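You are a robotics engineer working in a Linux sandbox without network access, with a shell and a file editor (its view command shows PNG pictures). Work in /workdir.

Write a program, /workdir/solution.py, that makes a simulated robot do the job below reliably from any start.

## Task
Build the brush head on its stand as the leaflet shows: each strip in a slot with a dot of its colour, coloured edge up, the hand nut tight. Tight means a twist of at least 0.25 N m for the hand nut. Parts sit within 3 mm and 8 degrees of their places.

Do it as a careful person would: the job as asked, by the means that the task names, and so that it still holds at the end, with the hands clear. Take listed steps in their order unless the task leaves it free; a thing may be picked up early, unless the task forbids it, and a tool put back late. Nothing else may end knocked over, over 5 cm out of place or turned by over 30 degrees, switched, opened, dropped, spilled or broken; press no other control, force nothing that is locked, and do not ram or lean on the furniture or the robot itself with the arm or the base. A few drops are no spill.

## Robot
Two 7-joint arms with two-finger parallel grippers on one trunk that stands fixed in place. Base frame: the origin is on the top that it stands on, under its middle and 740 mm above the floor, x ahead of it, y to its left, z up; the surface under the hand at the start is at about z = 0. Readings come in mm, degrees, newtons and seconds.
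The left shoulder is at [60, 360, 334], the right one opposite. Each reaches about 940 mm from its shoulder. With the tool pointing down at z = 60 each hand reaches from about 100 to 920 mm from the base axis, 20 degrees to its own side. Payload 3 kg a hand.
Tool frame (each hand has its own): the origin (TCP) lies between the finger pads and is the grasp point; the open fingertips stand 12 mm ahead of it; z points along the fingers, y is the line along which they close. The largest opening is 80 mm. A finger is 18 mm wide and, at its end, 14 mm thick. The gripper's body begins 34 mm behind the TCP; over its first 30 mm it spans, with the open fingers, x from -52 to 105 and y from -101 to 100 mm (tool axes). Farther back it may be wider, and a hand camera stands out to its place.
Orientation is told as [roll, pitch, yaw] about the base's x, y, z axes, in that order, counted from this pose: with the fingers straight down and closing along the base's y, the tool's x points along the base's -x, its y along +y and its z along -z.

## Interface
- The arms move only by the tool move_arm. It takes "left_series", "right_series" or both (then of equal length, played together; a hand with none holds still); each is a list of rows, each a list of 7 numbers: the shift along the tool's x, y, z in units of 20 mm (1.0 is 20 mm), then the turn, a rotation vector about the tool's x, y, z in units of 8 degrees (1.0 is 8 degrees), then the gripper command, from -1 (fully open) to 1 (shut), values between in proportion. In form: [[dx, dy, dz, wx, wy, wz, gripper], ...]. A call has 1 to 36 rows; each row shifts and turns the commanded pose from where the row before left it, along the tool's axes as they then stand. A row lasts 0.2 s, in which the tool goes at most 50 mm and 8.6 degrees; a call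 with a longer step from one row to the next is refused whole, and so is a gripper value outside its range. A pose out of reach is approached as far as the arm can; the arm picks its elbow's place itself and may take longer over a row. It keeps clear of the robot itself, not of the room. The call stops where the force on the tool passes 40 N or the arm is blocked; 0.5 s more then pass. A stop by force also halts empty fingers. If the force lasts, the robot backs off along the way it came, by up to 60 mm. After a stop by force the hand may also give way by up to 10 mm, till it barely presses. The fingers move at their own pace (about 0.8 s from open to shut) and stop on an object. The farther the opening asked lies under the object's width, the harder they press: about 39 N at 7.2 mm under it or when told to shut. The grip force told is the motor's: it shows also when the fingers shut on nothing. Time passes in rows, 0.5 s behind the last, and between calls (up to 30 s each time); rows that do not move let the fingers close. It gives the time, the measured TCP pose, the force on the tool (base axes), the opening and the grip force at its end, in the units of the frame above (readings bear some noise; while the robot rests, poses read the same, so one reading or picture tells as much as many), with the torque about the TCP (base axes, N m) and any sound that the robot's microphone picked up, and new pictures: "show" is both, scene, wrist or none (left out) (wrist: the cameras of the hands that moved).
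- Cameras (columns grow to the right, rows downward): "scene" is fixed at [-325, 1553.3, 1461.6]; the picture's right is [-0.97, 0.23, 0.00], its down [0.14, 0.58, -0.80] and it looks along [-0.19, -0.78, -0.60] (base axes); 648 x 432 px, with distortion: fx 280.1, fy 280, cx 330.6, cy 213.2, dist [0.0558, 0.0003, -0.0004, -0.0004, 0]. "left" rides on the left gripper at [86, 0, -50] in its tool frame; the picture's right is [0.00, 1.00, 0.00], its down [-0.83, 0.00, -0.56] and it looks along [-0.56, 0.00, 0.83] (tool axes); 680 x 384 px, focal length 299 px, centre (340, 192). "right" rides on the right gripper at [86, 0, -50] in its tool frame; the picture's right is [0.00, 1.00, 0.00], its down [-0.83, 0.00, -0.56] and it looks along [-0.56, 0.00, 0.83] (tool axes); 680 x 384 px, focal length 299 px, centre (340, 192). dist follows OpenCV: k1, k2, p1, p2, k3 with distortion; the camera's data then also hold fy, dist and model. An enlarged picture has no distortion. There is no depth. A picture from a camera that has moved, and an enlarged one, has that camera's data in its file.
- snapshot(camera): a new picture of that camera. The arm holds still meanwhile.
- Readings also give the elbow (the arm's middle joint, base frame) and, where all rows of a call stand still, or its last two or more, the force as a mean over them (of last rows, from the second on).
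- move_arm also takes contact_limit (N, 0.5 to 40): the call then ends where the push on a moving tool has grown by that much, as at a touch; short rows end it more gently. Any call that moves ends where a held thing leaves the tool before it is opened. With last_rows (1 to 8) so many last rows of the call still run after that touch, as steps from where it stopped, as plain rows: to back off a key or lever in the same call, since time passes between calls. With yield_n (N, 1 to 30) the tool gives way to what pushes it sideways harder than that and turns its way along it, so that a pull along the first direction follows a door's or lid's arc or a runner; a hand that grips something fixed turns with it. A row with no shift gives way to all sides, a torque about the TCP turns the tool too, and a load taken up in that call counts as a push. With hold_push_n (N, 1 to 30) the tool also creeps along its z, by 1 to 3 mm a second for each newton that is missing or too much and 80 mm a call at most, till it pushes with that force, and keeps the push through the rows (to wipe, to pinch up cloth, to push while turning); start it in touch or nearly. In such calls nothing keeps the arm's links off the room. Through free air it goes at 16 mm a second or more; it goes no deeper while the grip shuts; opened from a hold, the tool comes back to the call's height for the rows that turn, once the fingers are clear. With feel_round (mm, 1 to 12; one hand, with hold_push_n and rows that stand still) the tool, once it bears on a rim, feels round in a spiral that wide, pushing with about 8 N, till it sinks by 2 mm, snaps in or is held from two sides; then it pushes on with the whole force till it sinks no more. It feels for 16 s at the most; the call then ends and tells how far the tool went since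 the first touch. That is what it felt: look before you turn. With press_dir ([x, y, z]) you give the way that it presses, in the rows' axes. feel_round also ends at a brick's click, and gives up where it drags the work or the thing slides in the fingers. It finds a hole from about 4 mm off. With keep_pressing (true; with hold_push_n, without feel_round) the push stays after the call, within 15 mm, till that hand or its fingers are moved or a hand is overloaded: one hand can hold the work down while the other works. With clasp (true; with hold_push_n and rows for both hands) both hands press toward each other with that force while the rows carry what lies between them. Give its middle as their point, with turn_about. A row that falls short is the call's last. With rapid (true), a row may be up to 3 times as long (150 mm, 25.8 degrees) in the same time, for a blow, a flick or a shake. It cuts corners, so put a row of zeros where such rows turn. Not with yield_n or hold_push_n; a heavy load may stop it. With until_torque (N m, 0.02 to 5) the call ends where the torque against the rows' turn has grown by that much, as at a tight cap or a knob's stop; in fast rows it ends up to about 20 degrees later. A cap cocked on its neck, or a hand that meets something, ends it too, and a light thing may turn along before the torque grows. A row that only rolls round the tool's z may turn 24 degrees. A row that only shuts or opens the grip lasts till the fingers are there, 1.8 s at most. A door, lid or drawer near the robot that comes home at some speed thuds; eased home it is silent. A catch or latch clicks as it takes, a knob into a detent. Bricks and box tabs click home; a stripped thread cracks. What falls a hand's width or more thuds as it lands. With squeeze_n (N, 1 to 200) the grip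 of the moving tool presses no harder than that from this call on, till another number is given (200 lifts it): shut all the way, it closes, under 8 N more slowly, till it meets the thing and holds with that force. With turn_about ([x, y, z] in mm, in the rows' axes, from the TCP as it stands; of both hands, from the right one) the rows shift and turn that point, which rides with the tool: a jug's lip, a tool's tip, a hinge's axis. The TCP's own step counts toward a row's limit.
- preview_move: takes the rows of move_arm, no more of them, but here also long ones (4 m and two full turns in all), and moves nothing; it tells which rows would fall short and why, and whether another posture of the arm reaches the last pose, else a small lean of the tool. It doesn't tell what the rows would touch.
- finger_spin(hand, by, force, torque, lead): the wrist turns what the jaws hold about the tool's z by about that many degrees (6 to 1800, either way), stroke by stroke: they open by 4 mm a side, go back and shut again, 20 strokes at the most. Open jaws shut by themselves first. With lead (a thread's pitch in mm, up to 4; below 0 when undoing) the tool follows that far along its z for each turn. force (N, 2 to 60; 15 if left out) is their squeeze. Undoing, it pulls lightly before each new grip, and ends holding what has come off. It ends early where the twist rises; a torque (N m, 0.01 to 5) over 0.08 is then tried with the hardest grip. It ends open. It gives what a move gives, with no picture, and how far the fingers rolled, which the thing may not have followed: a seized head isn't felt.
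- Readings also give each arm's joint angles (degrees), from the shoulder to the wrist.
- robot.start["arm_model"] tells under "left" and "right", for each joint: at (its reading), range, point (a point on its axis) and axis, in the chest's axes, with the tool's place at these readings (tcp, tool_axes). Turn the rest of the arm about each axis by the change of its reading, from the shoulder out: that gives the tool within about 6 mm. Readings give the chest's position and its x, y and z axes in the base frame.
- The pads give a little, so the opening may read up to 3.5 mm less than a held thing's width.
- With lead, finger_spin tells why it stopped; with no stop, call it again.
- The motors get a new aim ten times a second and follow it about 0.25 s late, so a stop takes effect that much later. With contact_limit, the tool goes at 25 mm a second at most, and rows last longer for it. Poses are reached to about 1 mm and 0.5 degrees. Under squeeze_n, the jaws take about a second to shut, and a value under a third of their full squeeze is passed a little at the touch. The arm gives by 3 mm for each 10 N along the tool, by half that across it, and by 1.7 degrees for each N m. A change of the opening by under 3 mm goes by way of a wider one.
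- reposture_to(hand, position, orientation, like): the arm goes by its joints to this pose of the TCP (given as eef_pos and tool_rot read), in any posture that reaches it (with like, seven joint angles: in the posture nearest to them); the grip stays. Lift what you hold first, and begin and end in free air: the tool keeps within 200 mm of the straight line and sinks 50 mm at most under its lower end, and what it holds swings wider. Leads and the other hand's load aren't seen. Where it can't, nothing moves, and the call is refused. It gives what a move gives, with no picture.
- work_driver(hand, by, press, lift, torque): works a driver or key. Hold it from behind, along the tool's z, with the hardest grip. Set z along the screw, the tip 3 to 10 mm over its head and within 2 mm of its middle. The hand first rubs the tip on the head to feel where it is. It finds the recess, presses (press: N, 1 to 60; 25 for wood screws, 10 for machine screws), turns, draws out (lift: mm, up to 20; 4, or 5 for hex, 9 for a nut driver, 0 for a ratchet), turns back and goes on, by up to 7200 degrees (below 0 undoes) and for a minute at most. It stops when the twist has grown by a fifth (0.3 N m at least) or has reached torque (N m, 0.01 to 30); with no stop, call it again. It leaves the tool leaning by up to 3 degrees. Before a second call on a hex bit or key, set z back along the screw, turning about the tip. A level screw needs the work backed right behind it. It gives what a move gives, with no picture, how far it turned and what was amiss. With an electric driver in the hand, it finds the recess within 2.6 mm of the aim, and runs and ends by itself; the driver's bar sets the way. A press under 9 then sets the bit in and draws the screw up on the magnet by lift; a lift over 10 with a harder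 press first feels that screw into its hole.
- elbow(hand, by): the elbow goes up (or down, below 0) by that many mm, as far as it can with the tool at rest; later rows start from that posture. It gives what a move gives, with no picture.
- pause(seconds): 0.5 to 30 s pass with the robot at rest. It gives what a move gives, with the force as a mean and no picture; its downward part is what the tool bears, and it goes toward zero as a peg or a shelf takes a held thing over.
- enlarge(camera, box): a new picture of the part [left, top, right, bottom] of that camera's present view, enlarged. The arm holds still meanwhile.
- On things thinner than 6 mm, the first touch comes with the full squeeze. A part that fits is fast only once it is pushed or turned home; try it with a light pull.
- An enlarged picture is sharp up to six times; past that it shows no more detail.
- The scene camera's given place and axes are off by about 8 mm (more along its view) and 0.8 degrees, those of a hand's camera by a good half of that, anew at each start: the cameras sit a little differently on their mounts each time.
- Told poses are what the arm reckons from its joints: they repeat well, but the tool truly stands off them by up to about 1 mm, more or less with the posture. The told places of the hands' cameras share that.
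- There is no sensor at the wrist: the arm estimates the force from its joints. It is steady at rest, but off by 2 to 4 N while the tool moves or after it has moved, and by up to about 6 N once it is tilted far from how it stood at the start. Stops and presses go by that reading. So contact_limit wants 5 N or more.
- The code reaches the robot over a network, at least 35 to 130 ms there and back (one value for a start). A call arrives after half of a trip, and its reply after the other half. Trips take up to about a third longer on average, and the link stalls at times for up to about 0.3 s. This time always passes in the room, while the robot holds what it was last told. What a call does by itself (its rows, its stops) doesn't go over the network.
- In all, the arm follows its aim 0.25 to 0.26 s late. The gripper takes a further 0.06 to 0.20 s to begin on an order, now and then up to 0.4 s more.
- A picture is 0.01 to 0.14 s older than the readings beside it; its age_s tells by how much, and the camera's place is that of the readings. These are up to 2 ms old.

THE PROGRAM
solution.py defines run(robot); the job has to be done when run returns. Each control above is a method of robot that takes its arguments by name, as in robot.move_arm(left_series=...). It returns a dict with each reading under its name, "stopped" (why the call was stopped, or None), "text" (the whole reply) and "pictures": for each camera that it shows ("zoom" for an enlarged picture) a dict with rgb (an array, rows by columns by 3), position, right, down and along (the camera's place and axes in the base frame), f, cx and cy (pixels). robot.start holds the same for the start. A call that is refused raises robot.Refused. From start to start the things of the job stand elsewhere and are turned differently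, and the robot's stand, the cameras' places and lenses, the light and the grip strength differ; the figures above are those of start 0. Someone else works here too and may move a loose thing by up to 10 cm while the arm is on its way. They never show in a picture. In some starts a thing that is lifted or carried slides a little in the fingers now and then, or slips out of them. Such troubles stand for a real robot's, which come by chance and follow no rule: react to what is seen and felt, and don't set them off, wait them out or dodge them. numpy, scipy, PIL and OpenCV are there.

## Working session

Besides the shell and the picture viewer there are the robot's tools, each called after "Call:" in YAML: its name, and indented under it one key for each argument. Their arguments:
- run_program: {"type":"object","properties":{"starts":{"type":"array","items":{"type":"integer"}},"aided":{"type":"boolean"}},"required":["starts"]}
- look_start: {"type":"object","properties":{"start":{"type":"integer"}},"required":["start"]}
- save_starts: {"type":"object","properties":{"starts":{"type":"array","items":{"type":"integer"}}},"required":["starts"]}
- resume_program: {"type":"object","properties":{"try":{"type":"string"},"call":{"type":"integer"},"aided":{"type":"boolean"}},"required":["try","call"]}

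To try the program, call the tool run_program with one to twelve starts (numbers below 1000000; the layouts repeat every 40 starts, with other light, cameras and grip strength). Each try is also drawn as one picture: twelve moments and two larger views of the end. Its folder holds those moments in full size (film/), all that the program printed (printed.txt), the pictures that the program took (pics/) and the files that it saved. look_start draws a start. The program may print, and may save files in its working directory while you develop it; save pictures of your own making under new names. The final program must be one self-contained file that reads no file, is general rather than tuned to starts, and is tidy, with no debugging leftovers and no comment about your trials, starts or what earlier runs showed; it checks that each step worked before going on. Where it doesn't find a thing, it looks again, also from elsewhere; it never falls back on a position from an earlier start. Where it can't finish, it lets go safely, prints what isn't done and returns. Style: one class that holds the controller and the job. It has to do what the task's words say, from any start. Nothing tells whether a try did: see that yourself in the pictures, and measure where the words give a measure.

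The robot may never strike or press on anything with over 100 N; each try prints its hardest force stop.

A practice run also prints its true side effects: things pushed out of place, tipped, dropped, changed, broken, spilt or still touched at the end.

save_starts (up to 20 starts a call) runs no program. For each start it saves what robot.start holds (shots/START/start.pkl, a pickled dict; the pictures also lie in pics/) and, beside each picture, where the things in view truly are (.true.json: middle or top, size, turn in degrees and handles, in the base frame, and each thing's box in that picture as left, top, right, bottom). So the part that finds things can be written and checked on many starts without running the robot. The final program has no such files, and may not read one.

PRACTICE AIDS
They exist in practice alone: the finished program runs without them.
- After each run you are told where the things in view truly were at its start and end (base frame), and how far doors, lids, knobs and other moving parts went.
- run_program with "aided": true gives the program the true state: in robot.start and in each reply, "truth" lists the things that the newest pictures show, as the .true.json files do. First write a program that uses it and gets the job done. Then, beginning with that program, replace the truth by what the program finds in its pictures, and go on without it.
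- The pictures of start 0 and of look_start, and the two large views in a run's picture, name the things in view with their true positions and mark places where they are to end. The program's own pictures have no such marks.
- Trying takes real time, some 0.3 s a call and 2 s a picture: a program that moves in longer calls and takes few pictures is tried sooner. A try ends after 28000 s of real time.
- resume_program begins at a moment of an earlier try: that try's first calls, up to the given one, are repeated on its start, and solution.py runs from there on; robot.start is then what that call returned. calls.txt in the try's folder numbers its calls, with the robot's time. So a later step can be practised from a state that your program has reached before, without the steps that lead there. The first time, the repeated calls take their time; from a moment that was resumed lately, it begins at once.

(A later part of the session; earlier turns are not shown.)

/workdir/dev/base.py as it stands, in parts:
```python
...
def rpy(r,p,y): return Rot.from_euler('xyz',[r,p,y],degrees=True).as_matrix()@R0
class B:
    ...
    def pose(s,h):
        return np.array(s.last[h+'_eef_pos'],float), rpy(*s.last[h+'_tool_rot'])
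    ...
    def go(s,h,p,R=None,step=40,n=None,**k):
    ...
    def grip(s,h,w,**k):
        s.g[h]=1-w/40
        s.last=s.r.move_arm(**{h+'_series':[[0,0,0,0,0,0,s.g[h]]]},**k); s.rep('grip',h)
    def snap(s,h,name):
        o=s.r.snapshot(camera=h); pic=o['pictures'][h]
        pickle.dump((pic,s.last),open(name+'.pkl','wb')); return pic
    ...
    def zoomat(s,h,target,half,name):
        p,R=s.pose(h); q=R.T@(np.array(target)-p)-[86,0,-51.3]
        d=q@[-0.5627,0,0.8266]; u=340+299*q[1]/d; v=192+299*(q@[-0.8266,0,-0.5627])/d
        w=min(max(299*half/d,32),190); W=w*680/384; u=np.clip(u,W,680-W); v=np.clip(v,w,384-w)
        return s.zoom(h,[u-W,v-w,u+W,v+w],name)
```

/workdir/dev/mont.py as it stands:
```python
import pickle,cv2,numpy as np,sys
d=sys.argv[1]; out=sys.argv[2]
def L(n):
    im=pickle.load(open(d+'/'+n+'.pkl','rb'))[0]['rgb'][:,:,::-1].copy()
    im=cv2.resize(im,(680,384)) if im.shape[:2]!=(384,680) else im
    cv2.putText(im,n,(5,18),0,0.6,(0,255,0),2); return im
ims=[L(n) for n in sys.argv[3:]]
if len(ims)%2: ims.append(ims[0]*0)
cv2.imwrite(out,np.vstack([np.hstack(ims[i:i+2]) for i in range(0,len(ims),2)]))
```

Call:
run_program:
  starts: [0]
  aided: true

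```text
start 0: the program ran to its end; ended at 29 s after 24 calls; force stops 0; side effects: brush strip3 is still touched; picture: runs/007_start0/film.png
truly, at the start (base frame, mm): slotted hub middle [428.0, 354.0, 37.0], turned 92.0 degrees; end flange middle [203.0, 379.0, 13.0], turned 176.0 degrees; spacer ring middle [438.0, -2.0, 20.0], turned -108.0 degrees; red brush strip middle [318.0, 255.0, 37.0], turned -90.0 degrees; blue brush strip middle [318.0, -65.0, 37.0], turned -90.0 degrees; red brush strip middle [362.0, 255.0, 37.0], turned -90.0 degrees; blue brush strip middle [362.0, -65.0, 37.0], turned -90.0 degrees; red brush strip middle [406.0, 255.0, 37.0], turned -90.0 degrees; blue brush strip middle [406.0, -65.0, 37.0], turned -90.0 degrees; red brush strip middle [450.0, 255.0, 37.0], turned -90.0 degrees; blue brush strip middle [450.0, -65.0, 37.0], turned -90.0 degrees; hand nut middle [342.0, -186.0, 20.0], turned 133.0 degrees; leaflet middle [596.0, 138.0, 133.0], turned -92.0 degrees; cup hinge middle [470.0, -245.0, 31.0], turned -90.0 degrees; dressing stand middle [365.0, 95.0, 85.0], turned -90.0 degrees; cup hinge middle [470.0, -325.0, 31.0], turned -90.0 degrees
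truly, at the end (base frame, mm): slotted hub middle [428.0, 354.0, 37.0], turned 92.0 degrees; spacer ring middle [181.0, 201.0, 8.0], turned 48.0 degrees; end flange middle [203.0, 379.0, 13.0], turned 176.0 degrees; spacer ring middle [438.0, -2.0, 20.0], turned -108.0 degrees; end flange middle [143.0, -107.0, 4.0], turned -118.0 degrees; red brush strip middle [318.0, 255.0, 37.0], turned -90.0 degrees; blue brush strip middle [318.0, -65.0, 37.0], turned -90.0 degrees; red brush strip middle [362.0, 255.0, 37.0], turned -90.0 degrees; blue brush strip middle [401.0, -35.0, 330.0], turned -90.0 degrees; red brush strip middle [406.0, 255.0, 37.0], turned -90.0 degrees; blue brush strip middle [406.0, -65.0, 37.0], turned -90.0 degrees; red brush strip middle [450.0, 255.0, 37.0], turned -90.0 degrees; blue brush strip middle [450.0, -65.0, 37.0], turned -90.0 degrees; hand nut middle [342.0, -186.0, 20.0], turned 133.0 degrees; dressing stand middle [365.0, 95.0, 85.0], turned -90.0 degrees; brush head kit board middle [340.0, 95.0, 12.0], turned -90.0 degrees
go [512 434 380] left [512.1, 434.7, 380.3] [-0.1, 0.0, 0.2] F [0.8, 1.6, -1.0] T [-0.33, -0.05, -0.07] 80.0 0.0 None 1.2 {}
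go [556 -62 380] right [556.0, -63.0, 380.1] [0.0, 0.0, 0.0] F [0.9, -0.5, 1.0] T [0.11, 0.01, -0.02] 80.0 0.0 None 2.1 {}
go [ 362 -100  250] right [361.7, -100.1, 250.6] [-0.1, -0.1, 90.0] F [-1.3, 0.1, 0.6] T [0.05, -0.29, -0.06] 80.0 0.0 None 5.1 {}
go [250 140 110] right [249.6, 140.5, 109.8] [-0.3, 0.1, 59.9] F [0.3, 1.2, 0.2] T [0.07, -0.19, -0.11] 80.0 0.1 None 7.2 {}
go [250 140 250] right [249.8, 139.8, 249.7] [-0.2, -0.1, 60.1] F [0.2, -0.2, -0.3] T [0.4, -0.03, 0.1] 80.0 0.0 None 8.7 {}
go [362 -80 250] right [362.3, -80.2, 249.8] [0.0, 0.0, 90.2] F [-0.3, 0.7, 1.1] T [0.06, -0.27, 0.04] 80.0 0.0 None 10.6 {}
grip right [362.5, -80.0, 249.8] [0.0, 0.1, 90.1] F [0.3, 0.8, 2.0] T [0.03, -0.17, 0.02] 25.0 0.1 None 11.9 {}
go [362 -80  80] right [361.8, -80.4, 80.2] [0.0, 0.2, 90.1] F [-0.2, 0.0, 2.2] T [0.18, -0.2, 0.12] 25.0 0.0 None 13.5 {}
go [362 -80  56] right [361.8, -80.4, 56.5] [0.0, 0.1, 90.1] F [-0.3, 0.1, 1.3] T [0.22, 0.0, 0.07] 25.0 0.1 None 15.1 {}
grip right [361.7, -80.4, 56.5] [0.0, 0.1, 90.1] F [-0.1, 0.3, 1.5] T [0.19, 0.04, 0.05] 8.3 38.5 None 16.2 {}
go [362 -80 250] right [362.4, -80.3, 250.1] [0.0, 0.1, 90.0] F [0.8, -0.2, -0.3] T [0.05, -0.2, -0.15] 8.3 39.0 None 17.8 {}
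go [400 -60 330] right [400.5, -60.0, 330.9] [-0.1, -0.1, 0.1] F [0.8, -0.9, 1.0] T [0.09, -0.06, -0.22] 8.3 39.3 None 20.9 {}
go [420 240 400] left [420.0, 240.1, 400.1] [0.1, -50.1, -90.2] F [-2.6, 1.2, 0.6] T [-0.02, 0.0, -0.03] 80.0 0.1 None 24.1 {}
go [400 -60 330] right [400.3, -59.6, 330.9] [0.0, 0.1, 89.7] F [-0.3, 0.0, 0.6] T [0.11, -0.26, 0.1] 8.3 38.6 None 27.1 {}
go [400 -60 330] right [400.6, -60.0, 331.2] [-0.3, -50.1, 90.0] F [-0.7, 0.9, 0.6] T [-0.18, -0.04, -0.05] 8.3 38.7 None 29.2 {}
```

```bash
cd /workdir; d=$(ls -d runs/*/ | tail -1); python3 dev/mont.py $d pics/m1.png wash pre held2 g1 s1 g2 s2 s3
```

```text
(no output)
```

View /workdir/pics/m1.png

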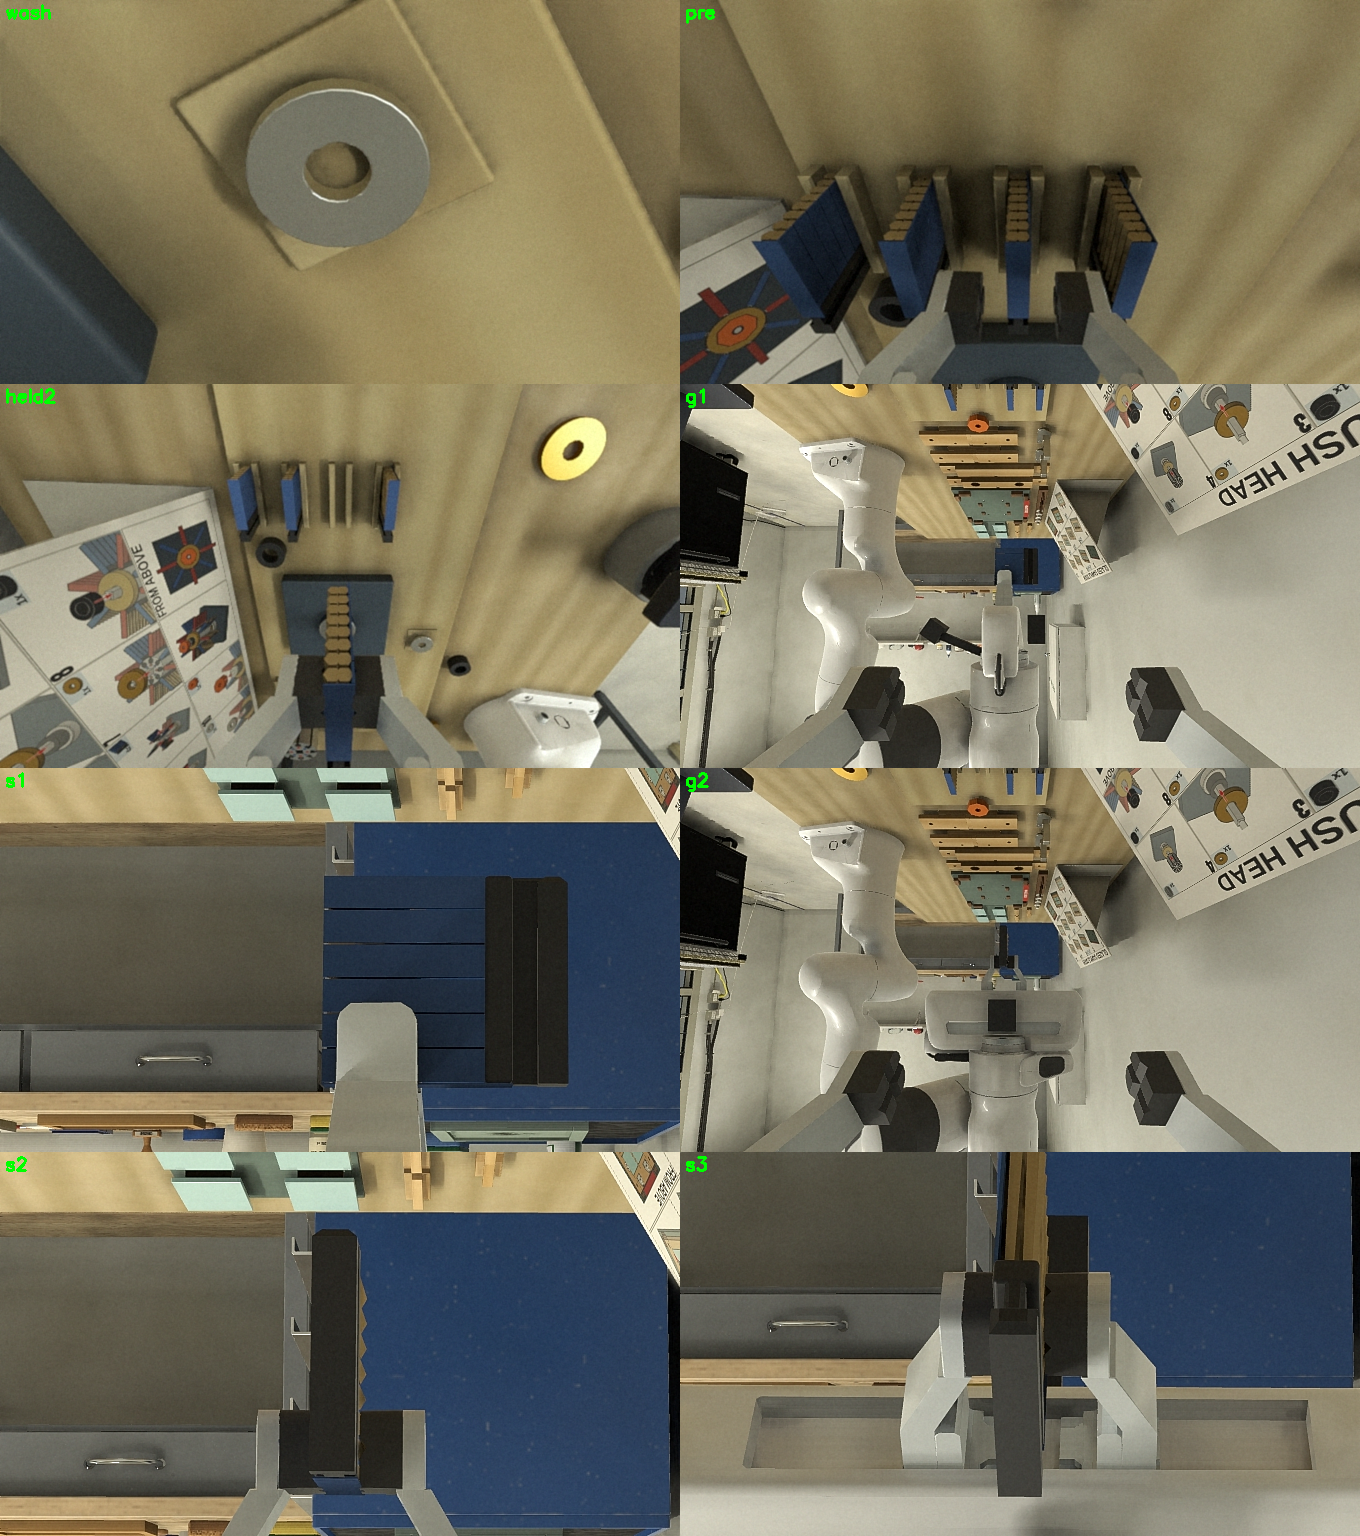

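```bash
cd /workdir; cat dev/base.py > solution.py; cat >> solution.py <<'E'
def T(b,name):
    o=b.r.snapshot(camera='left'); o2=b.r.snapshot(camera='right')
    print([(t['name'],t['centre'],t['yaw'],t['tilt'],t['foot_top_z']) for t in o['truth']+o2['truth'] if name in t['name']] )
def run(robot):
    b=B(robot)
    b.go('left',[512,434,380],rpy(0,0,0))
    b.go('right',[556,-62,380],rpy(0,0,0))
    b.go('right',[400,-60,330],rpy(0,0,0))
    b.go('left',[420,240,400],rpy(0,-50,-90))
    b.zoomat('left',[380,-60,390],95,'g1')
    b.go('right',[400,-60,330],rpy(0,0,90))
    b.zoomat('left',[400,-60,390],95,'g2')
    b.go('left',[400,550,400],rpy(0,0,20))
    h='right'
    b.go(h,[181,201,200],rpy(0,0,70)); b.grip(h,50)
    b.go(h,[181,201,40]); b.go(h,[181,201,16],step=8,contact_limit=10); b.grip(h,0)
    b.go(h,[181,201,200]); b.zoomat(h,[181,201,192],25,'ringheld')
    b.go(h,[365,95,200],rpy(0,0,56)); b.go(h,[365,95,182]); b.snap(h,'ringover')
    b.go(h,[365,95,115],step=5,contact_limit=8)
    b.grip(h,45); b.snap(h,'ringdrop'); print(b.last['text'])
    b.go(h,[365,95,220]); b.snap(h,'ringdone'); T(b,'ring')
    b.go(h,[400,-400,350],rpy(0,0,0))
    h='left'
    b.go(h,[400,200,400],rpy(0,0,-20))
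    b.go(h,[250,-107,250],rpy(0,0,-70)); b.grip(h,75)
    b.go(h,[143,-107,40]); b.go(h,[143,-107,8],step=5,contact_limit=8); 
    p=b.pose(h)[0]; b.go(h,[143,-107,13.5]); b.grip(h,0)
    b.go(h,[143,-107,200]); b.zoomat(h,[143,-107,192],35,'flheld')
    b.go(h,[365,95,200],rpy(0,0,-40)); b.go(h,[365,95,178]); b.snap(h,'flover')
    b.go(h,[365,95,127],step=5,contact_limit=8)
    b.grip(h,70); b.go(h,[365,95,220]); b.snap(h,'fldone');T(b,'flange')
    b.go(h,[428,354,220],rpy(0,0,2)); b.grip(h,80)
    b.go(h,[428,354,90]); b.go(h,[428,354,58],step=5,contact_limit=8); b.grip(h,0)
    b.go(h,[428,354,230]); b.snap(h,'hubheld')
    b.go(h,[365,95,230],rpy(0,0,0)); b.go(h,[365,95,210]); b.snap(h,'hubover')
    for z in (200,190,182,176,170,150,128):
        o=b.go(h,[365,95,z],step=3,contact_limit=10)
        if o['stopped']: break
    b.grip(h,75); b.go(h,[365,95,220]); b.snap(h,'hubdone');T(b,'hub')
    b.go(h,[400,550,400],rpy(0,0,20))
E
```

```text
(no output)
```

Call:
run_program:
  starts: [0]
  aided: true

```text
start 0: the program ran to its end; ended at 85 s after 67 calls; force stops 0; side effects: none; picture: runs/008_start0/film.png
truly, at the start (base frame, mm): slotted hub middle [428.0, 354.0, 37.0], turned 92.0 degrees; end flange middle [203.0, 379.0, 13.0], turned 176.0 degrees; spacer ring middle [438.0, -2.0, 20.0], turned -108.0 degrees; red brush strip middle [318.0, 255.0, 37.0], turned -90.0 degrees; blue brush strip middle [318.0, -65.0, 37.0], turned -90.0 degrees; red brush strip middle [362.0, 255.0, 37.0], turned -90.0 degrees; blue brush strip middle [362.0, -65.0, 37.0], turned -90.0 degrees; red brush strip middle [406.0, 255.0, 37.0], turned -90.0 degrees; blue brush strip middle [406.0, -65.0, 37.0], turned -90.0 degrees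; red brush strip middle [450.0, 255.0, 37.0], turned -90.0 degrees; blue brush strip middle [450.0, -65.0, 37.0], turned -90.0 degrees; hand nut middle [342.0, -186.0, 20.0], turned 133.0 degrees; leaflet middle [596.0, 138.0, 133.0], turned -92.0 degrees; cup hinge middle [470.0, -245.0, 31.0], turned -90.0 degrees; dressing stand middle [365.0, 95.0, 85.0], turned -90.0 degrees; cup hinge middle [470.0, -325.0, 31.0], turned -90.0 degrees
truly, at the end (base frame, mm): slotted hub middle [365.0, 95.0, 91.0], turned 90.0 degrees; end flange middle [203.0, 379.0, 13.0], turned 177.0 degrees; spacer ring middle [438.0, -2.0, 20.0], turned -108.0 degrees; end flange middle [365.0, 95.0, 62.0], turned -87.0 degrees; red brush strip middle [318.0, 255.0, 37.0], turned -90.0 degrees; blue brush strip middle [318.0, -65.0, 37.0], turned -90.0 degrees; red brush strip middle [362.0, 255.0, 37.0], turned -90.0 degrees; blue brush strip middle [362.0, -65.0, 37.0], turned -90.0 degrees; red brush strip middle [406.0, 255.0, 37.0], turned -90.0 degrees; blue brush strip middle [406.0, -65.0, 37.0], turned -90.0 degrees; red brush strip middle [450.0, 255.0, 37.0], turned -90.0 degrees; blue brush strip middle [450.0, -65.0, 37.0], turned -90.0 degrees; hand nut middle [342.0, -186.0, 20.0], turned 133.0 degrees; cup hinge middle [470.0, -325.0, 31.0], turned -90.0 degrees; plain stile middle [355.0, -404.0, 9.0], turned 0.0 degrees; drilled hinge stile middle [355.0, -480.0, 9.0], turned 0.0 degrees
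, -87.0, 0, [58.0, 66.0]), ('end flange', [203.0, 379.0, 13.0], 176.0, 20, [0.0, 27.0]), ('end flange', [365.0, 95.0, 62.0], -87.0, 0, [58.0, 66.0])]
go [428 354 220] left [427.9, 354.3, 220.5] [-0.1, -0.1, 2.2] F [0.0, 1.0, -2.1] T [-0.19, -0.1, 0.01] 69.8 0.1 None 58.5 {}
grip left [427.9, 354.2, 220.5] [-0.1, -0.1, 2.1] F [-1.5, 1.9, -2.2] T [-0.35, -0.18, 0.04] 79.7 0.1 None 59.5 {}
go [428 354  90] left [429.0, 353.8, 89.9] [0.0, 0.1, 2.2] F [-0.6, 1.9, 0.5] T [-0.45, 0.01, 0.12] 79.7 0.1 None 60.9 {}
go [428 354  58] left [428.4, 353.8, 57.7] [0.0, 0.0, 2.2] F [-1.0, 1.4, 0.0] T [-0.22, -0.09, 0.09] 79.7 0.1 None 62.8 {}
grip left [428.5, 354.1, 57.8] [-0.1, 0.0, 2.2] F [-0.7, 2.3, -0.5] T [-0.3, -0.08, 0.07] 57.6 38.9 None 64.4 {}
go [428 354 230] left [427.8, 353.6, 230.4] [-0.2, 0.0, 2.2] F [-1.0, 1.5, -4.4] T [-0.29, -0.14, -0.05] 57.6 39.3 None 66.1 {}
go [365  95 230] left [364.7, 94.7, 230.7] [-0.2, -0.1, 0.0] F [-1.9, 1.1, -2.7] T [-0.09, -0.01, -0.16] 57.6 38.7 None 68.3 {}
go [365  95 210] left [364.9, 94.7, 211.0] [-0.2, -0.1, 0.1] F [-1.8, 0.8, -3.5] T [-0.17, -0.08, 0.06] 57.6 38.7 None 69.0 {}
go [365  95 200] left [365.0, 95.3, 200.6] [-0.2, -0.1, 0.1] F [-2.8, 0.9, -2.5] T [-0.29, -0.25, 0.08] 57.6 38.8 None 70.5 {}
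go [365  95 190] left [365.0, 95.0, 190.5] [-0.2, -0.1, 0.1] F [-1.9, 0.8, -2.7] T [-0.2, -0.23, 0.0] 57.6 39.2 None 71.8 {}
go [365  95 182] left [365.0, 95.3, 182.4] [-0.2, -0.2, 0.1] F [2.0, 1.5, -3.2] T [-0.21, 0.07, 0.11] 57.6 38.6 None 72.9 {}
go [365  95 176] left [365.2, 94.7, 176.7] [0.0, -0.2, 0.1] F [1.5, 2.4, -1.3] T [-0.24, 0.04, -0.05] 57.6 39.4 None 73.9 {}
go [365  95 170] left [365.2, 94.9, 170.7] [-0.1, -0.1, 0.0] F [0.0, 0.8, -2.0] T [-0.1, 0.05, 0.09] 57.6 38.5 None 74.8 {}
go [365  95 150] left [365.4, 95.3, 150.2] [-0.2, -0.1, 0.1] F [1.2, 0.6, -1.8] T [-0.16, 0.14, 0.04] 57.6 38.7 None 76.8 {}
go [365  95 128] left [365.7, 95.0, 128.2] [-0.1, -0.1, 0.1] F [-1.0, 5.3, -3.2] T [-0.51, -0.28, 0.17] 57.6 39.2 None 78.9 {}
grip left [365.2, 94.9, 127.2] [-0.1, -0.1, 0.1] F [-1.4, 1.8, -1.3] T [-0.41, 0.01, 0.04] 74.6 0.0 None 79.9 {}
go [365  95 220] left [364.8, 94.5, 220.2] [-0.3, -0.2, 0.1] F [0.3, 2.0, -1.4] T [-0.41, 0.1, -0.13] 74.6 0.1 None 81.0 {}
[('slotted hub', [365.0, 95.0, 91.0], 90.0, 0, [66.0, 116.0]), ('slotted hub', [365.0, 95.0, 91.0], 90.0, 0, [66.0, 116.0])]
go [400 550 400] left [399.8, 550.6, 397.9] [-0.1, -0.2, 19.8] F [-0.3, 0.7, -1.1] T [-0.17, -0.01, -0.17] 74.6 0.0 None 84.5 {}
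```

```bash
cd /workdir; d=$(ls -d runs/*/ | tail -1); head -c 5500 $d/printed.txt | cut -c1-330; python3 dev/mont.py $d pics/m1.png g1 g2 ringheld ringover flheld hubheld hubover hubdone; tail -3 $d/calls.txt
```

```text
go [512 434 380] left [511.8, 434.4, 380.5] [-0.1, 0.0, 0.2] F [0.6, 2.1, -0.6] T [-0.34, -0.07, -0.07] 80.0 0.0 None 1.2 {}
go [556 -62 380] right [556.1, -62.9, 380.2] [0.0, 0.0, 0.0] F [0.9, -0.7, 1.0] T [0.15, 0.04, -0.03] 80.0 0.0 None 2.1 {}
go [400 -60 330] right [400.0, -60.5, 329.8] [0.0, -0.2, 0.0] F [0.3, -0.4, 1.4] T [0.12, -0.27, 0.08] 80.0 0.0 None 3.7 {}
go [420 240 400] left [419.5, 239.8, 399.7] [-0.2, -49.9, -89.7] F [-2.7, 1.6, -1.3] T [-0.18, 0.06, -0.08] 80.0 0.0 None 6.8 {}
go [400 -60 330] right [400.0, -60.1, 329.5] [0.2, 0.1, 90.2] F [-0.8, 0.5, 0.9] T [-0.01, -0.13, 0.13] 80.0 0.0 None 9.8 {}
go [400 550 400] left [400.0, 550.3, 400.2] [0.0, -0.2, 20.0] F [0.7, 2.0, -0.6] T [-0.24, -0.02, -0.16] 80.0 0.1 None 13.4 {}
go [181 201 200] right [196.4, 182.4, 208.9] [-0.2, 0.2, 71.5] F [-0.8, 0.4, 2.0] T [0.05, -0.25, -0.15] 80.0 0.0 None 16.0 {}
grip right [196.5, 182.3, 208.9] [-0.2, 0.2, 71.5] F [-0.1, -0.1, 2.3] T [0.09, -0.2, -0.14] 49.9 0.2 None 17.1 {}
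go [181 201  40] right [181.2, 202.8, 40.3] [-0.2, 0.2, 71.5] F [0.5, 0.7, 0.3] T [0.12, -0.11, 0.1] 49.9 0.1 None 18.7 {}
go [181 201  16] right [181.1, 202.7, 24.4] [-0.3, 0.2, 71.5] F [-0.9, 0.2, 2.3] T [0.11, -0.28, -0.02] 49.9 0.0 stopped in row 3 (right hand): the force on the tool changed by as much as was asked; the commanded pose now lies on the row's line, as far along as the tool got 20.2 {}
grip right [181.3, 202.7, 24.6] [0.2, 0.2, 71.5] F [-1.1, -0.1, 2.1] T [0.12, -0.29, -0.08] 30.4 38.9 None 21.4 {}
go [181 201 200] right [182.3, 199.5, 179.0] [0.2, 0.2, 71.5] F [-0.6, 0.7, 0.5] T [0.04, -0.15, 0.01] 30.4 39.3 None 22.9 {}
go [365  95 200] right [364.5, 94.6, 201.5] [0.1, -0.3, 55.9] F [-2.4, -0.2, 0.5] T [-0.08, -0.3, 0.04] 30.4 38.9 None 24.8 {}
go [365  95 182] right [364.6, 94.1, 183.0] [0.0, -0.2, 56.0] F [-0.3, -1.6, 1.0] T [0.24, -0.12, 0.1] 30.4 39.3 None 25.5 {}
go [365  95 115] right [364.8, 96.1, 123.9] [0.0, -0.7, 56.1] F [0.4, 1.2, 1.3] T [0.33, -0.23, 0.09] 30.4 39.4 stopped in row 14 (right hand): the force on the tool changed by as much as was asked; the commanded pose now lies on the row's line, as far along as the tool got 29.1 {}
grip right [364.5, 94.8, 123.8] [-0.2, -0.2, 56.1] F [-0.7, -0.4, 1.1] T [0.21, -0.12, 0.04] 45.4 0.1 None 30.2 {}
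t: 30.2
left_eef_pos: [399.9, 550.2, 400.1]
left_tool_rot: [0.0, -0.3, 19.9]
left_force: [0.6, 1.0, -2.4]
left_mean force: [0.39, 1.16, -2.18]
left_ft_torque: [-0.29, 0.0, -0.02]
left_opening: 80.0
left_gripper_force: 0.0
left_joint angles: [-26.9, -30.6, -2.0, 138.8, -1.1, 71.6, -8.4]
left_elbow: [-21.9, 322.0, 648.0]
right_eef_pos: [364.5, 94.8, 123.8]
right_tool_rot: [-0.2, -0.2, 56.1]
right_force: [-0.7, -0.4, 1.1]
right_mean force: [-0.29, 0.5, 1.28]
right_ft_torque: [0.21, -0.12, 0.04]
right_opening: 45.4
right_gripper_force: 0.1
right_joint angles: [43.7, 19.1, 12.1, 128.0, -7.6, 33.2, 5.4]
right_elbow: [177.9, -223.1, 606.1]
right joints allow a turn about the tool's z of: [150.0, -250.0]
chest position: [0.0, -0.2, 333.9]
chest axes: [[1.0, 0.0, 0.0], [0.0, 1.0, 0.0], [0.0, 0.0, 1.0]]
go [365  95 220] right [365.0, 93.5, 220.1] [-0.2, -0.3, 56.1] F [1.2, 0.1, -0.2] T [0.2, -0.03, 0.0] 45.4 0.0 None 31.4 {}
[('spacer ring', [364.0, 95.0, 50.0], 33.0, 0, [42.0, 58.0]), ('spacer ring', [438.0, -2.0, 20.0], -108.0, 0, [12.0, 28.0]), ('spacer ring', [364.0, 95.0, 50.0], 33.0, 0, [42.0, 58.0]), ('spacer ring', [438.0, -2.0, 20.0], -108.0, 0, [12.0, 28.0])]
go [ 400 -400  350] right [398.0, -400.0, 354.0] [-0.4, 0.0, -0.3] F [-1.1, 0.0, 0.4] T [0.13, -0.11, 0.11] 45.4 0.0 None 34.7 {}
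go [400 200 400] left [399.1, 199.2, 399.3] [0.6, -0.3, -20.2] F [-0.9, 1.4, 1.0] T [-0.23, 0.01, 0.08] 80.0 0.0 None 37.1 {}
go [ 250 -107  250] left [248.6, -106.8, 248.5] [0.2, 0.3, -70.0] F [-1.3, 2.9, -0.6] T [-0.5, -0.02, -0.05] 80.0 0.1 None 39.7 {}
grip left [248.6, -106.9, 248.3] [0.2, 0.2, -70.1] F [-0.9, 2.8, -0.2] T [-0.49, 0.1, -0.07] 74.9 0.1 None 40.7 {}
go [ 143 -107   40] left [142.1, -105.3, 37.7] [0.3, 0.3, -70.1] F [-0.7, 1.4, 0.8] T [-0.27, 0.04, -0.01] 74.9 0.0 None 42.4 {}
go [ 143 -107    8] left [142.5, -105.8, 12.1] [0.2, 0.2, -70.1] F [0.2, 0.7, 1.1] T [-0.15, -0.04, -0.04] 74.9 0.1 stopped in row 7 (left hand): the force on the tool changed by as much as was asked; the commanded pose now lies on the row's line, as far along as the tool got 44.5 {}
go [ 143.  -107.    13.5] left [143.4, -107.0, 13.2] [0.3, 0.2, -70.1] F [-0.5, 0.8, -1.4] T [-0.24, -0.13, 0.0] 74.9 0.1 None 45.2 {}
grip left [143.5, -107.0, 13.2] [0.3, 0.2, -70.1] F [-0.6, 0.7, -1.2] T [-0.28, -0.12, 0.05] 54.7 39.0 None 46.9 {}
go [ 143 -107  200] left [143.6, -106.1, 199.6] [0.2, 0.2, -70.0] F [-0.6, -0.2, -1.5] T [-0.03, -0.06, -0.07] 54.7 39.3 None 48.4 {}
go [365  95 200] left [365.2, 95.4, 200.3] [0.3, -0.3, -40.0] F [1.0, 0.3, 0.0] T [-0.24, 0.16, -0.01] 54.7 38.9 None 50.7 {}
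go [365  95 178] left [364.9, 94.9, 178.1] [0.0, -0.2, -40.0] F [0.0, 1.5, -0.1] T [-0.31, 0.03, 0.11] 54.7 39.1 None 51.5 {}
go [365  95 127] left [365.0, 94.9, 127.7] [0.0, -0.1, -40.0] F [-1.7, 0.1, -2.0] T [-0.1, -0.16, -0.03] 54.7 38.6 None 54.3 {}
grip left [365.0, 94.8, 127.7] [0.0, -0.2, -40.0] F [-0.9, 0.4, -1.8] T [-0.12, -0.1, -0.03] 69.8 0.1 None 55.2 {}
go [365  95 220] left [364.7, 95.1, 220.9] [0.0, -0.3, -40.1] F [-2.6, 0.6, -0.5] T [-0.21, -0.22, -0.24] 69.8 0.1 None 56.4 {}
[('end flange', [203.0, 379.0, 13.0], 176.0, 20, [0.0, 27.0]), ('end flange', [365.0, 95.0, 62.0], -87.0,
65 81.1 s snapshot
66 81.2 s snapshot
67 84.5 s move_arm
```

View /workdir/pics/m1.png

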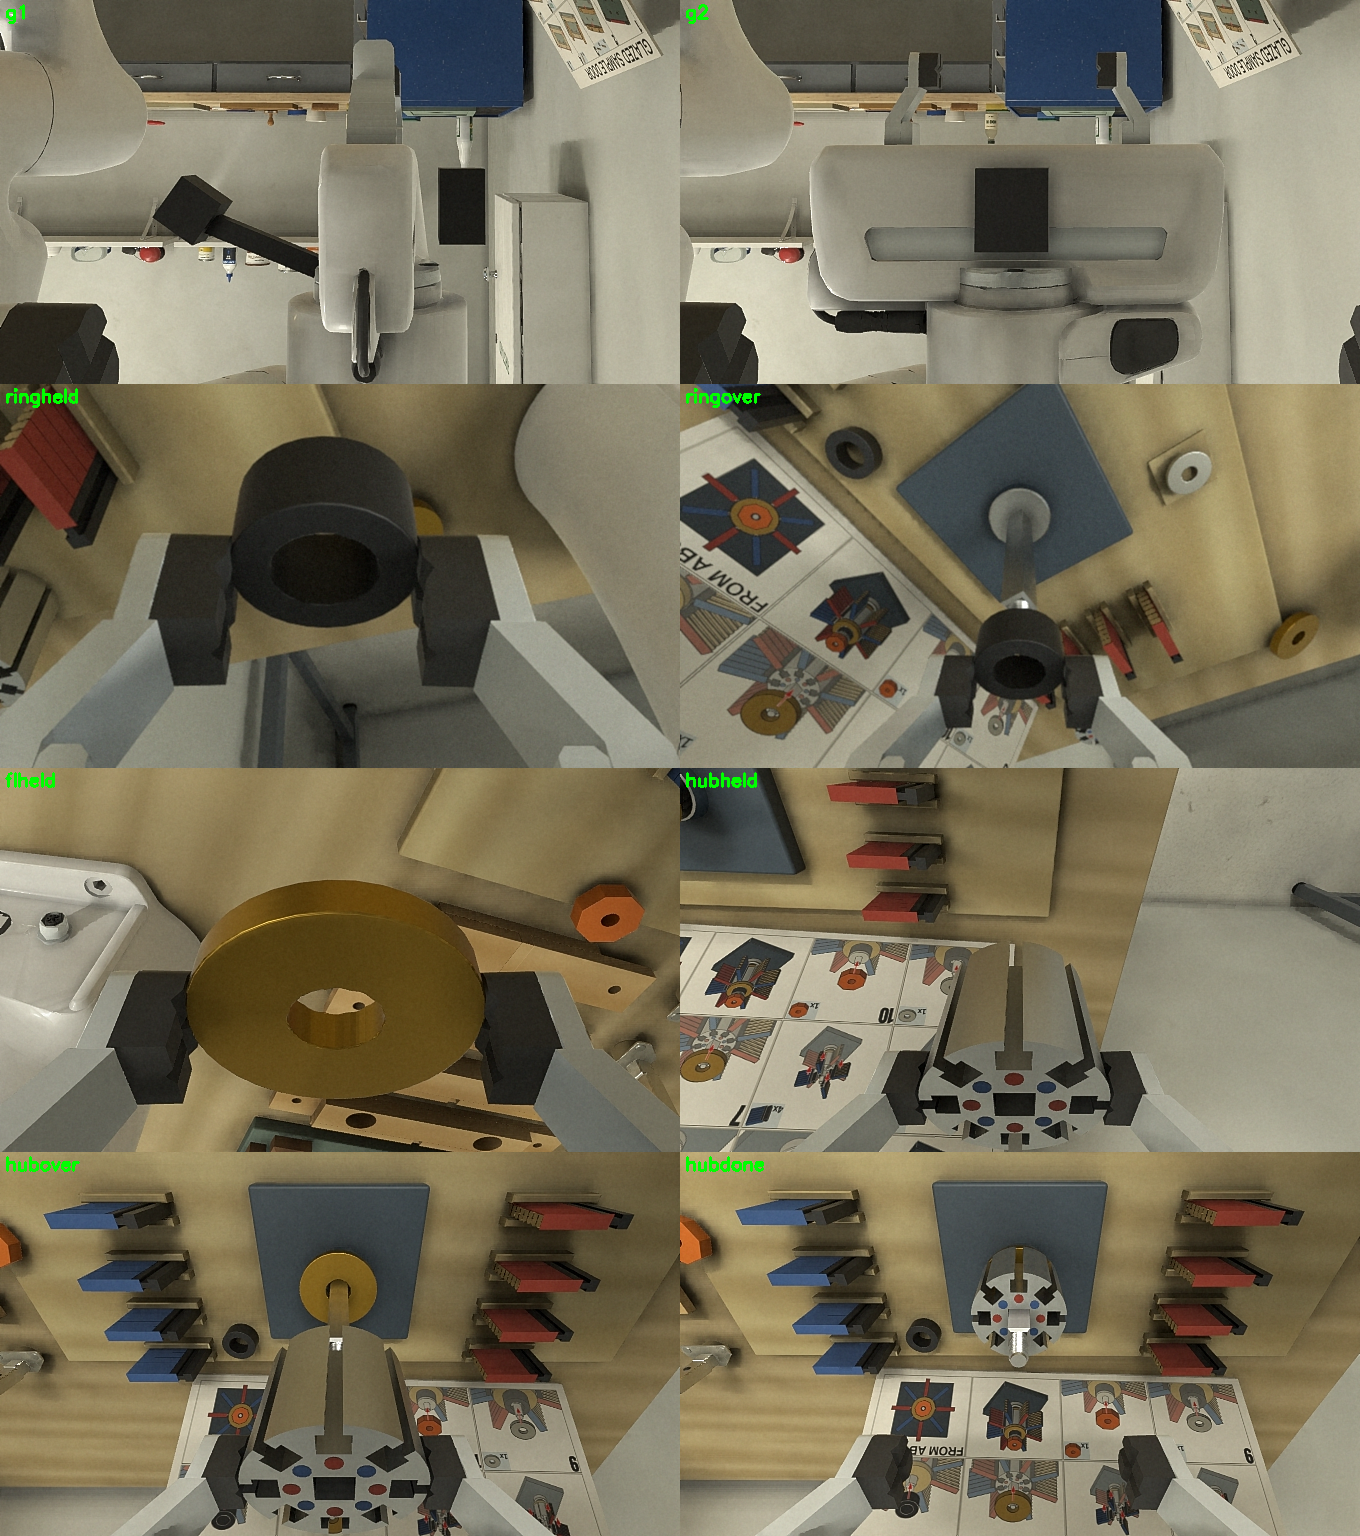

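```bash
cd /workdir; cat dev/base.py > solution.py; cat >> solution.py <<'E'
def T(b,name):
    o=b.r.snapshot(camera='right')
    print([(t['name'],t['centre'],t['yaw'],t['tilt'],t['foot_top_z']) for t in o['truth'] if name in t['name'] and abs(t['centre'][1]-95)<90] )
def run(robot):
    b=B(robot); h='right'; b.rep=lambda *a:None
    b.go(h,[380,-100,300],rpy(0,0,45))
    jobs=[(318,255,180,0,0),(362,255,270,1,0),(406,255,0,0,1),(450,255,90,-1.2,0),(318,-65,225,0,-1.8),(362,-65,315,2,0),(406,-65,45,-2,0),(450,-65,135,0,2.5)]
    for i,(x,y,phi,dr,dt) in enumerate(jobs):
        tail= phi in(180,270,225,315)
        py=90 if tail else -90
        if not tail: py=270 if 0 else 90
        b.go(h,[x,y-1.5,200],rpy(0,0,90)); b.grip(h,22)
        b.go(h,[x,y-1.5,85]); b.go(h,[x,y-1.5,58.5],step=5,contact_limit=10); b.grip(h,0)
        b.go(h,[x,y-1.5,215])
        if i==0: b.snap(h,'held')
        e=np.array([np.cos(np.radians(phi)),np.sin(np.radians(phi)),0]); t=np.cross([0,0,1],e)
        p=np.array([365,95,0])+e*(48+dr)+t*dt
        yaw=(phi-180+45)%360-45
        if yaw==270: yaw=262
        b.go(h,p+[0,0,215],rpy(0,0,(90+yaw)/2)); b.go(h,p+[0,0,215],rpy(0,0,yaw)); 
        if yaw==262: b.go(h,p+[0,0,215],rpy(0,0,270))
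        b.go(h,p+[0,0,168])
        if i in(0,5): b.snap(h,'over%d'%i)
        print('strip',i,phi,dr,dt,np.round(b.pose(h)[0]-p,1),b.last[h+'_tool_rot'],b.last[h+'_force'],b.last[h+'_joint angles'])
        for z in (161,157,150,130,110):
            o=b.go(h,p+[0,0,z],step=2 if z>149 else 4,contact_limit=10)
            print('  ',z,np.round(b.pose(h)[0]-p,1),o[h+'_tool_rot'],o[h+'_force'],o[h+'_ft_torque'],bool(o['stopped']))
            if o['stopped']: break
        if b.pose(h)[0][2]>150:
            o=robot.move_arm(right_series=[[0,0,0,0,0,0,1]]*3,hold_push_n=10,feel_round=3); b.last=o; b.cmd[h]=b.pose(h)
            print('   feel',np.round(b.pose(h)[0]-p,1),o[h+'_tool_rot'],o['t'],[l for l in o['text'].split('\n') if not l.startswith(('left_','right_','chest'))])
            q=b.pose(h)[0]; q[2]=110
            o=b.go(h,q,step=4,contact_limit=10)
            print('  ',np.round(b.pose(h)[0]-p,1),o[h+'_tool_rot'],o[h+'_force'],bool(o['stopped']))
        b.grip(h,16); q=b.pose(h)[0]; q[2]=215; b.go(h,q); b.go(h,q,rpy(0,0,(90+yaw)/2))
    b.go(h,[365,95,230],rpy(0,0,56)); b.snap(h,'done'); T(b,'strip')
E
```

```text
(no output)
```

Call:
resume_program:
  try: "008_start0"
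  call: 67
  aided: true

```text
start 0: the program ran to its end; ended at 315 s after 143 calls; force stops 0; side effects: none; picture: runs/009_start0/film.png
truly, at the start (base frame, mm): slotted hub middle [428.0, 354.0, 37.0], turned 92.0 degrees; end flange middle [203.0, 379.0, 13.0], turned 176.0 degrees; spacer ring middle [438.0, -2.0, 20.0], turned -108.0 degrees; red brush strip middle [318.0, 255.0, 37.0], turned -90.0 degrees; blue brush strip middle [318.0, -65.0, 37.0], turned -90.0 degrees; red brush strip middle [362.0, 255.0, 37.0], turned -90.0 degrees; blue brush strip middle [362.0, -65.0, 37.0], turned -90.0 degrees; red brush strip middle [406.0, 255.0, 37.0], turned -90.0 degrees; blue brush strip middle [406.0, -65.0, 37.0], turned -90.0 degrees; red brush strip middle [450.0, 255.0, 37.0], turned -90.0 degrees; blue brush strip middle [450.0, -65.0, 37.0], turned -90.0 degrees; hand nut middle [342.0, -186.0, 20.0], turned 133.0 degrees; leaflet middle [596.0, 138.0, 133.0], turned -92.0 degrees; cup hinge middle [470.0, -245.0, 31.0], turned -90.0 degrees; dressing stand middle [365.0, 95.0, 85.0], turned -90.0 degrees; cup hinge middle [470.0, -325.0, 31.0], turned -90.0 degrees
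truly, at the end (base frame, mm): slotted hub middle [365.0, 95.0, 91.0], turned 92.0 degrees; end flange middle [203.0, 380.0, 13.0], turned 177.0 degrees; spacer ring middle [438.0, -2.0, 20.0], turned -108.0 degrees; red brush strip middle [319.0, 93.0, 90.0], turned -178.0 degrees; blue brush strip middle [333.0, 61.0, 90.0], turned -133.0 degrees; red brush strip middle [366.0, 48.0, 90.0], turned -88.0 degrees; blue brush strip middle [399.0, 63.0, 90.0], turned -43.0 degrees; red brush strip middle [411.0, 96.0, 90.0], turned 2.0 degrees; blue brush strip middle [382.0, 152.0, 35.0], turned -39.0 degrees; red brush strip middle [362.0, 211.0, 37.0], turned -89.0 degrees; blue brush strip middle [331.0, 126.0, 90.0], turned 137.0 degrees; thick washer middle [250.0, 140.0, 22.0], turned -90.0 degrees; hand nut middle [342.0, -186.0, 20.0], turned 133.0 degrees; dressing stand middle [365.0, 95.0, 85.0], turned -90.0 degrees; brush head kit board middle [340.0, 95.0, 12.0], turned -90.0 degrees; leaflet middle [596.0, 139.0, 133.0], turned -92.0 degrees
, -1.8, -50.6]', 'stopped in row 3 (right hand): it sank and bears again, or is held from two sides; the commanded pose is now the measured one']
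   [  0.8  -1.5 111.4] [-0.1, -2.3, 45.1] [-0.7, 0.2, 2.7] False
strip 5 315 2 0 [-8.000e-01  1.000e-01  1.677e+02] [0.0, -0.1, 134.8] [-0.2, -0.8, 1.0] [9.6, 16.7, 41.3, 128.7, -17.1, 39.9, -71.9]
   161 [ -0.5   0.7 161.5] [0.0, -0.3, 134.9] [-1.1, 0.2, 2.8] [0.15, 0.26, 0.08] False
   157 [ -0.8   0.7 156.7] [0.1, -0.4, 134.9] [-1.0, 2.8, 1.7] [0.15, 0.4, 0.13] False
   150 [ -0.7   1.1 149.6] [0.1, -0.3, 134.9] [-2.8, 2.2, 3.3] [0.15, 0.2, 0.14] False
   130 [ -0.7   1.3 129.6] [0.1, -0.3, 134.9] [-2.5, 2.6, 0.9] [0.17, 0.04, 0.13] False
   110 [ -0.8   1.6 112.7] [-0.2, -0.5, 135.2] [-3.2, 0.4, 1.2] [0.24, -0.03, 0.02] True
strip 6 45 -2 0 [ 1.000e-01 -1.000e-01  1.666e+02] [0.7, -0.2, -135.1] [0.6, -3.2, 2.3] [7.1, 31.1, 51.1, 115.8, -33.3, 48.8, -147.6]
   161 [  0.5  -0.  163.2] [0.7, -0.3, -135.1] [-1.2, -2.0, 7.7] [0.18, -0.05, 0.06] False
   157 [  0.9   0.3 163. ] [0.7, -0.4, -135.0] [-0.6, -2.0, 16.0] [0.03, 0.09, 0.11] False
   150 [  2.7   2.1 161. ] [0.7, -0.2, -135.1] [-1.6, 0.2, 1.5] [0.05, -0.2, -0.01] True
   feel [  2.6   3.7 159.7] [0.9, -0.3, -130.3] 281.5 ['t: 281.5', "right joints allow a turn about the tool's z of: [290.0, -70.0]", 'the right tool went since the first touch: [-0.6, 1.0, -0.9]']
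   [  2.2   4.  159.2] [0.9, -0.2, -131.3] [-1.1, 0.6, 1.0] True
strip 7 135 0 2.5 [ -0.8  -0.3 167.8] [0.3, 0.1, -44.8] [-1.1, -1.2, 1.0] [31.4, 16.9, 29.9, 125.8, -13.0, 39.8, 114.9]
   161 [  1.1  -0.4 160.5] [0.6, 0.1, -44.8] [2.8, 1.5, 1.8] [0.2, -0.19, 0.27] False
   157 [  1.1   0.  156.6] [0.4, -0.1, -44.7] [2.1, -0.4, 1.2] [0.11, -0.29, 0.15] False
   150 [  1.2   0.  150.1] [0.3, -0.1, -45.1] [4.2, -0.6, 3.2] [0.06, -0.22, 0.11] False
   130 [ 1.400e+00 -1.000e-01  1.298e+02] [0.2, 0.0, -45.2] [4.1, -1.0, 0.2] [0.39, 0.01, 0.04] False
   110 [  1.2   0.4 116.8] [0.4, -0.3, -45.1] [1.3, 0.5, 1.1] [0.34, -0.12, 0.15] True
[('red brush strip', [319.0, 93.0, 90.0], -178.0, 1, [65.0, 115.0]), ('blue brush strip', [333.0, 61.0, 90.0], -133.0, 1, [65.0, 115.0]), ('red brush strip', [366.0, 48.0, 90.0], -88.0, 1, [65.0, 115.0]), ('blue brush strip', [399.0, 63.0, 90.0], -43.0, 1, [65.0, 115.0]), ('red brush strip', [411.0, 96.0, 90.0], 2.0, 1, [65.0, 115.0]), ('blue brush strip', [382.0, 152.0, 35.0], -39.0, 90, [30.0, 39.0]), ('blue brush strip', [331.0, 126.0, 90.0], 137.0, 1, [65.0, 115.0])]
```

```bash
cd /workdir; d=$(ls -d runs/*/ | tail -1); head -c 3000 $d/printed.txt | cut -c1-330; python3 dev/mont.py $d pics/m1.png held over0 over5 done; tail -1 $d/calls.txt
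```

```text
strip 0 180 0 0 [  0.3   0.6 167.5] [-0.1, -0.1, -0.1] [0.0, 0.0, 0.4] [49.0, 10.4, 11.4, 132.5, -3.6, 37.4, 63.3]
   161 [1.000e-01 1.000e-01 1.611e+02] [-0.1, -0.1, -0.1] [0.2, 0.7, 1.5] [0.09, -0.01, 0.13] False
   157 [  0.4   0.5 157.2] [-0.1, -0.1, -0.1] [0.4, -0.2, 0.9] [0.13, -0.05, 0.16] False
   150 [-1.000e-01  2.000e-01  1.497e+02] [-0.1, -0.1, -0.1] [1.3, -1.0, 1.2] [0.22, -0.04, 0.12] False
   130 [  0.2   0.4 130.4] [-0.1, -0.1, -0.1] [-0.6, 0.1, 1.7] [0.37, -0.19, 0.3] False
   110 [  0.4   0.7 112.8] [0.1, -0.6, -0.2] [1.1, 0.0, 6.1] [0.13, -0.29, 0.14] False
strip 1 270 1 0 [ 1.000e-01 -3.000e-01  1.679e+02] [-0.2, -0.1, 89.9] [-0.4, 0.2, 0.5] [36.7, 8.3, 16.2, 135.8, -4.1, 36.1, -33.8]
   161 [1.000e-01 1.000e-01 1.612e+02] [-0.2, -0.2, 89.9] [0.3, 0.2, 2.5] [0.36, -0.11, 0.13] False
   157 [-1.000e-01  4.000e-01  1.575e+02] [-0.3, -0.4, 89.9] [-0.4, 1.5, 0.6] [0.47, -0.25, 0.16] False
   150 [ -0.7   0.3 150.1] [-0.3, -0.3, 90.0] [-0.2, 1.3, 1.9] [0.55, -0.14, 0.19] False
   130 [ -0.3   0.4 130.3] [-0.3, -0.3, 89.9] [1.5, 3.4, 2.1] [0.32, -0.04, 0.01] False
   110 [  0.3   0.6 112.6] [-0.4, -0.7, 90.0] [-2.2, 0.2, 7.7] [0.63, -0.32, 0.18] False
strip 2 0 0 1 [ -0.8  -0.3 167.4] [0.0, 0.0, -179.9] [0.4, -1.6, 0.1] [24.2, 20.0, 28.6, 121.2, -14.1, 42.0, -118.2]
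   161 [  0.3  -0.2 161.5] [0.0, 0.0, -179.8] [0.5, -2.4, 3.7] [0.07, -0.16, 0.15] False
   157 [ -0.7  -0.4 156.5] [0.0, 0.0, -179.8] [-0.8, -1.1, 0.6] [-0.05, -0.31, 0.1] False
   150 [  0.2  -0.7 149.6] [0.0, 0.0, -179.8] [-0.3, -0.1, -0.4] [0.01, -0.16, 0.08] False
   130 [ -0.2   0.  129.3] [0.0, 0.0, -179.8] [1.2, 0.9, 1.7] [-0.09, -0.07, -0.01] False
   110 [ 3.000e-01 -1.000e-01  1.129e+02] [0.0, -0.1, -179.9] [-0.6, -0.3, 3.0] [0.26, -0.09, 0.02] True
strip 3 90 -1.2 0 [ -0.5  -0.6 167.7] [0.4, 0.1, -90.3] [-0.9, -0.5, 1.0] [14.5, 26.9, 46.1, 118.2, -27.6, 45.6, -192.5]
   161 [ -0.2  -0.3 162.7] [0.4, -0.1, -90.3] [-1.2, -0.2, 5.5] [-0.08, -0.19, -0.01] False
   157 [  0.2   0.4 162.4] [0.4, -0.4, -90.4] [-2.0, -1.9, 13.4] [-0.3, -0.18, -0.03] False
   150 [1.00e-01 1.00e+00 1.61e+02] [0.7, -0.1, -90.2] [-0.1, 1.3, 1.2] [-0.03, -0.26, 0.08] True
   feel [ -1.6   2.9 159.9] [0.3, -0.5, -93.7] 193.8 ['t: 193.8', "right joints allow a turn about the tool's z of: [330.0, -40.0]", 'the right tool went since the first touch: [-1.8, 2.3, -1.1]']
   [ -1.7   3.  158.6] [0.3, 0.0, -94.3] [-0.8, -0.4, 1.2] True
strip 4 225 0 -1.8 [  0.2  -0.  167.4] [0.3, -0.1, 45.2] [-0.2, -0.6, 0.3] [13.1, 9.9, 43.6, 136.9, -11.3, 36.2, 20.2]
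   161 [  0.3   0.2 162.1] [0.2, -0.2, 45.2] [-1.6, -1.0, 3.8] [0.22, -0.27, 0.06] False
   157 [  0.4   0.3 162. ] [0.2, -0.5, 45.2] [-0.3, 0.4, 1.8] [0.09, -0.11, 0.1] True
   feel [  0.7  -1.6 111.4] [-0.1, -2.2, 45.1] 221.3 ['t: 221.3', "right joints allow a turn about the tool's z of: [100.0, -260.0]", 'the right tool went since the first touch: [0.2, -1.8, -50.6]', 'stopped in row 3 (right hand): it sank and bears again, or is held from two 
210 314.8 s snapshot
```

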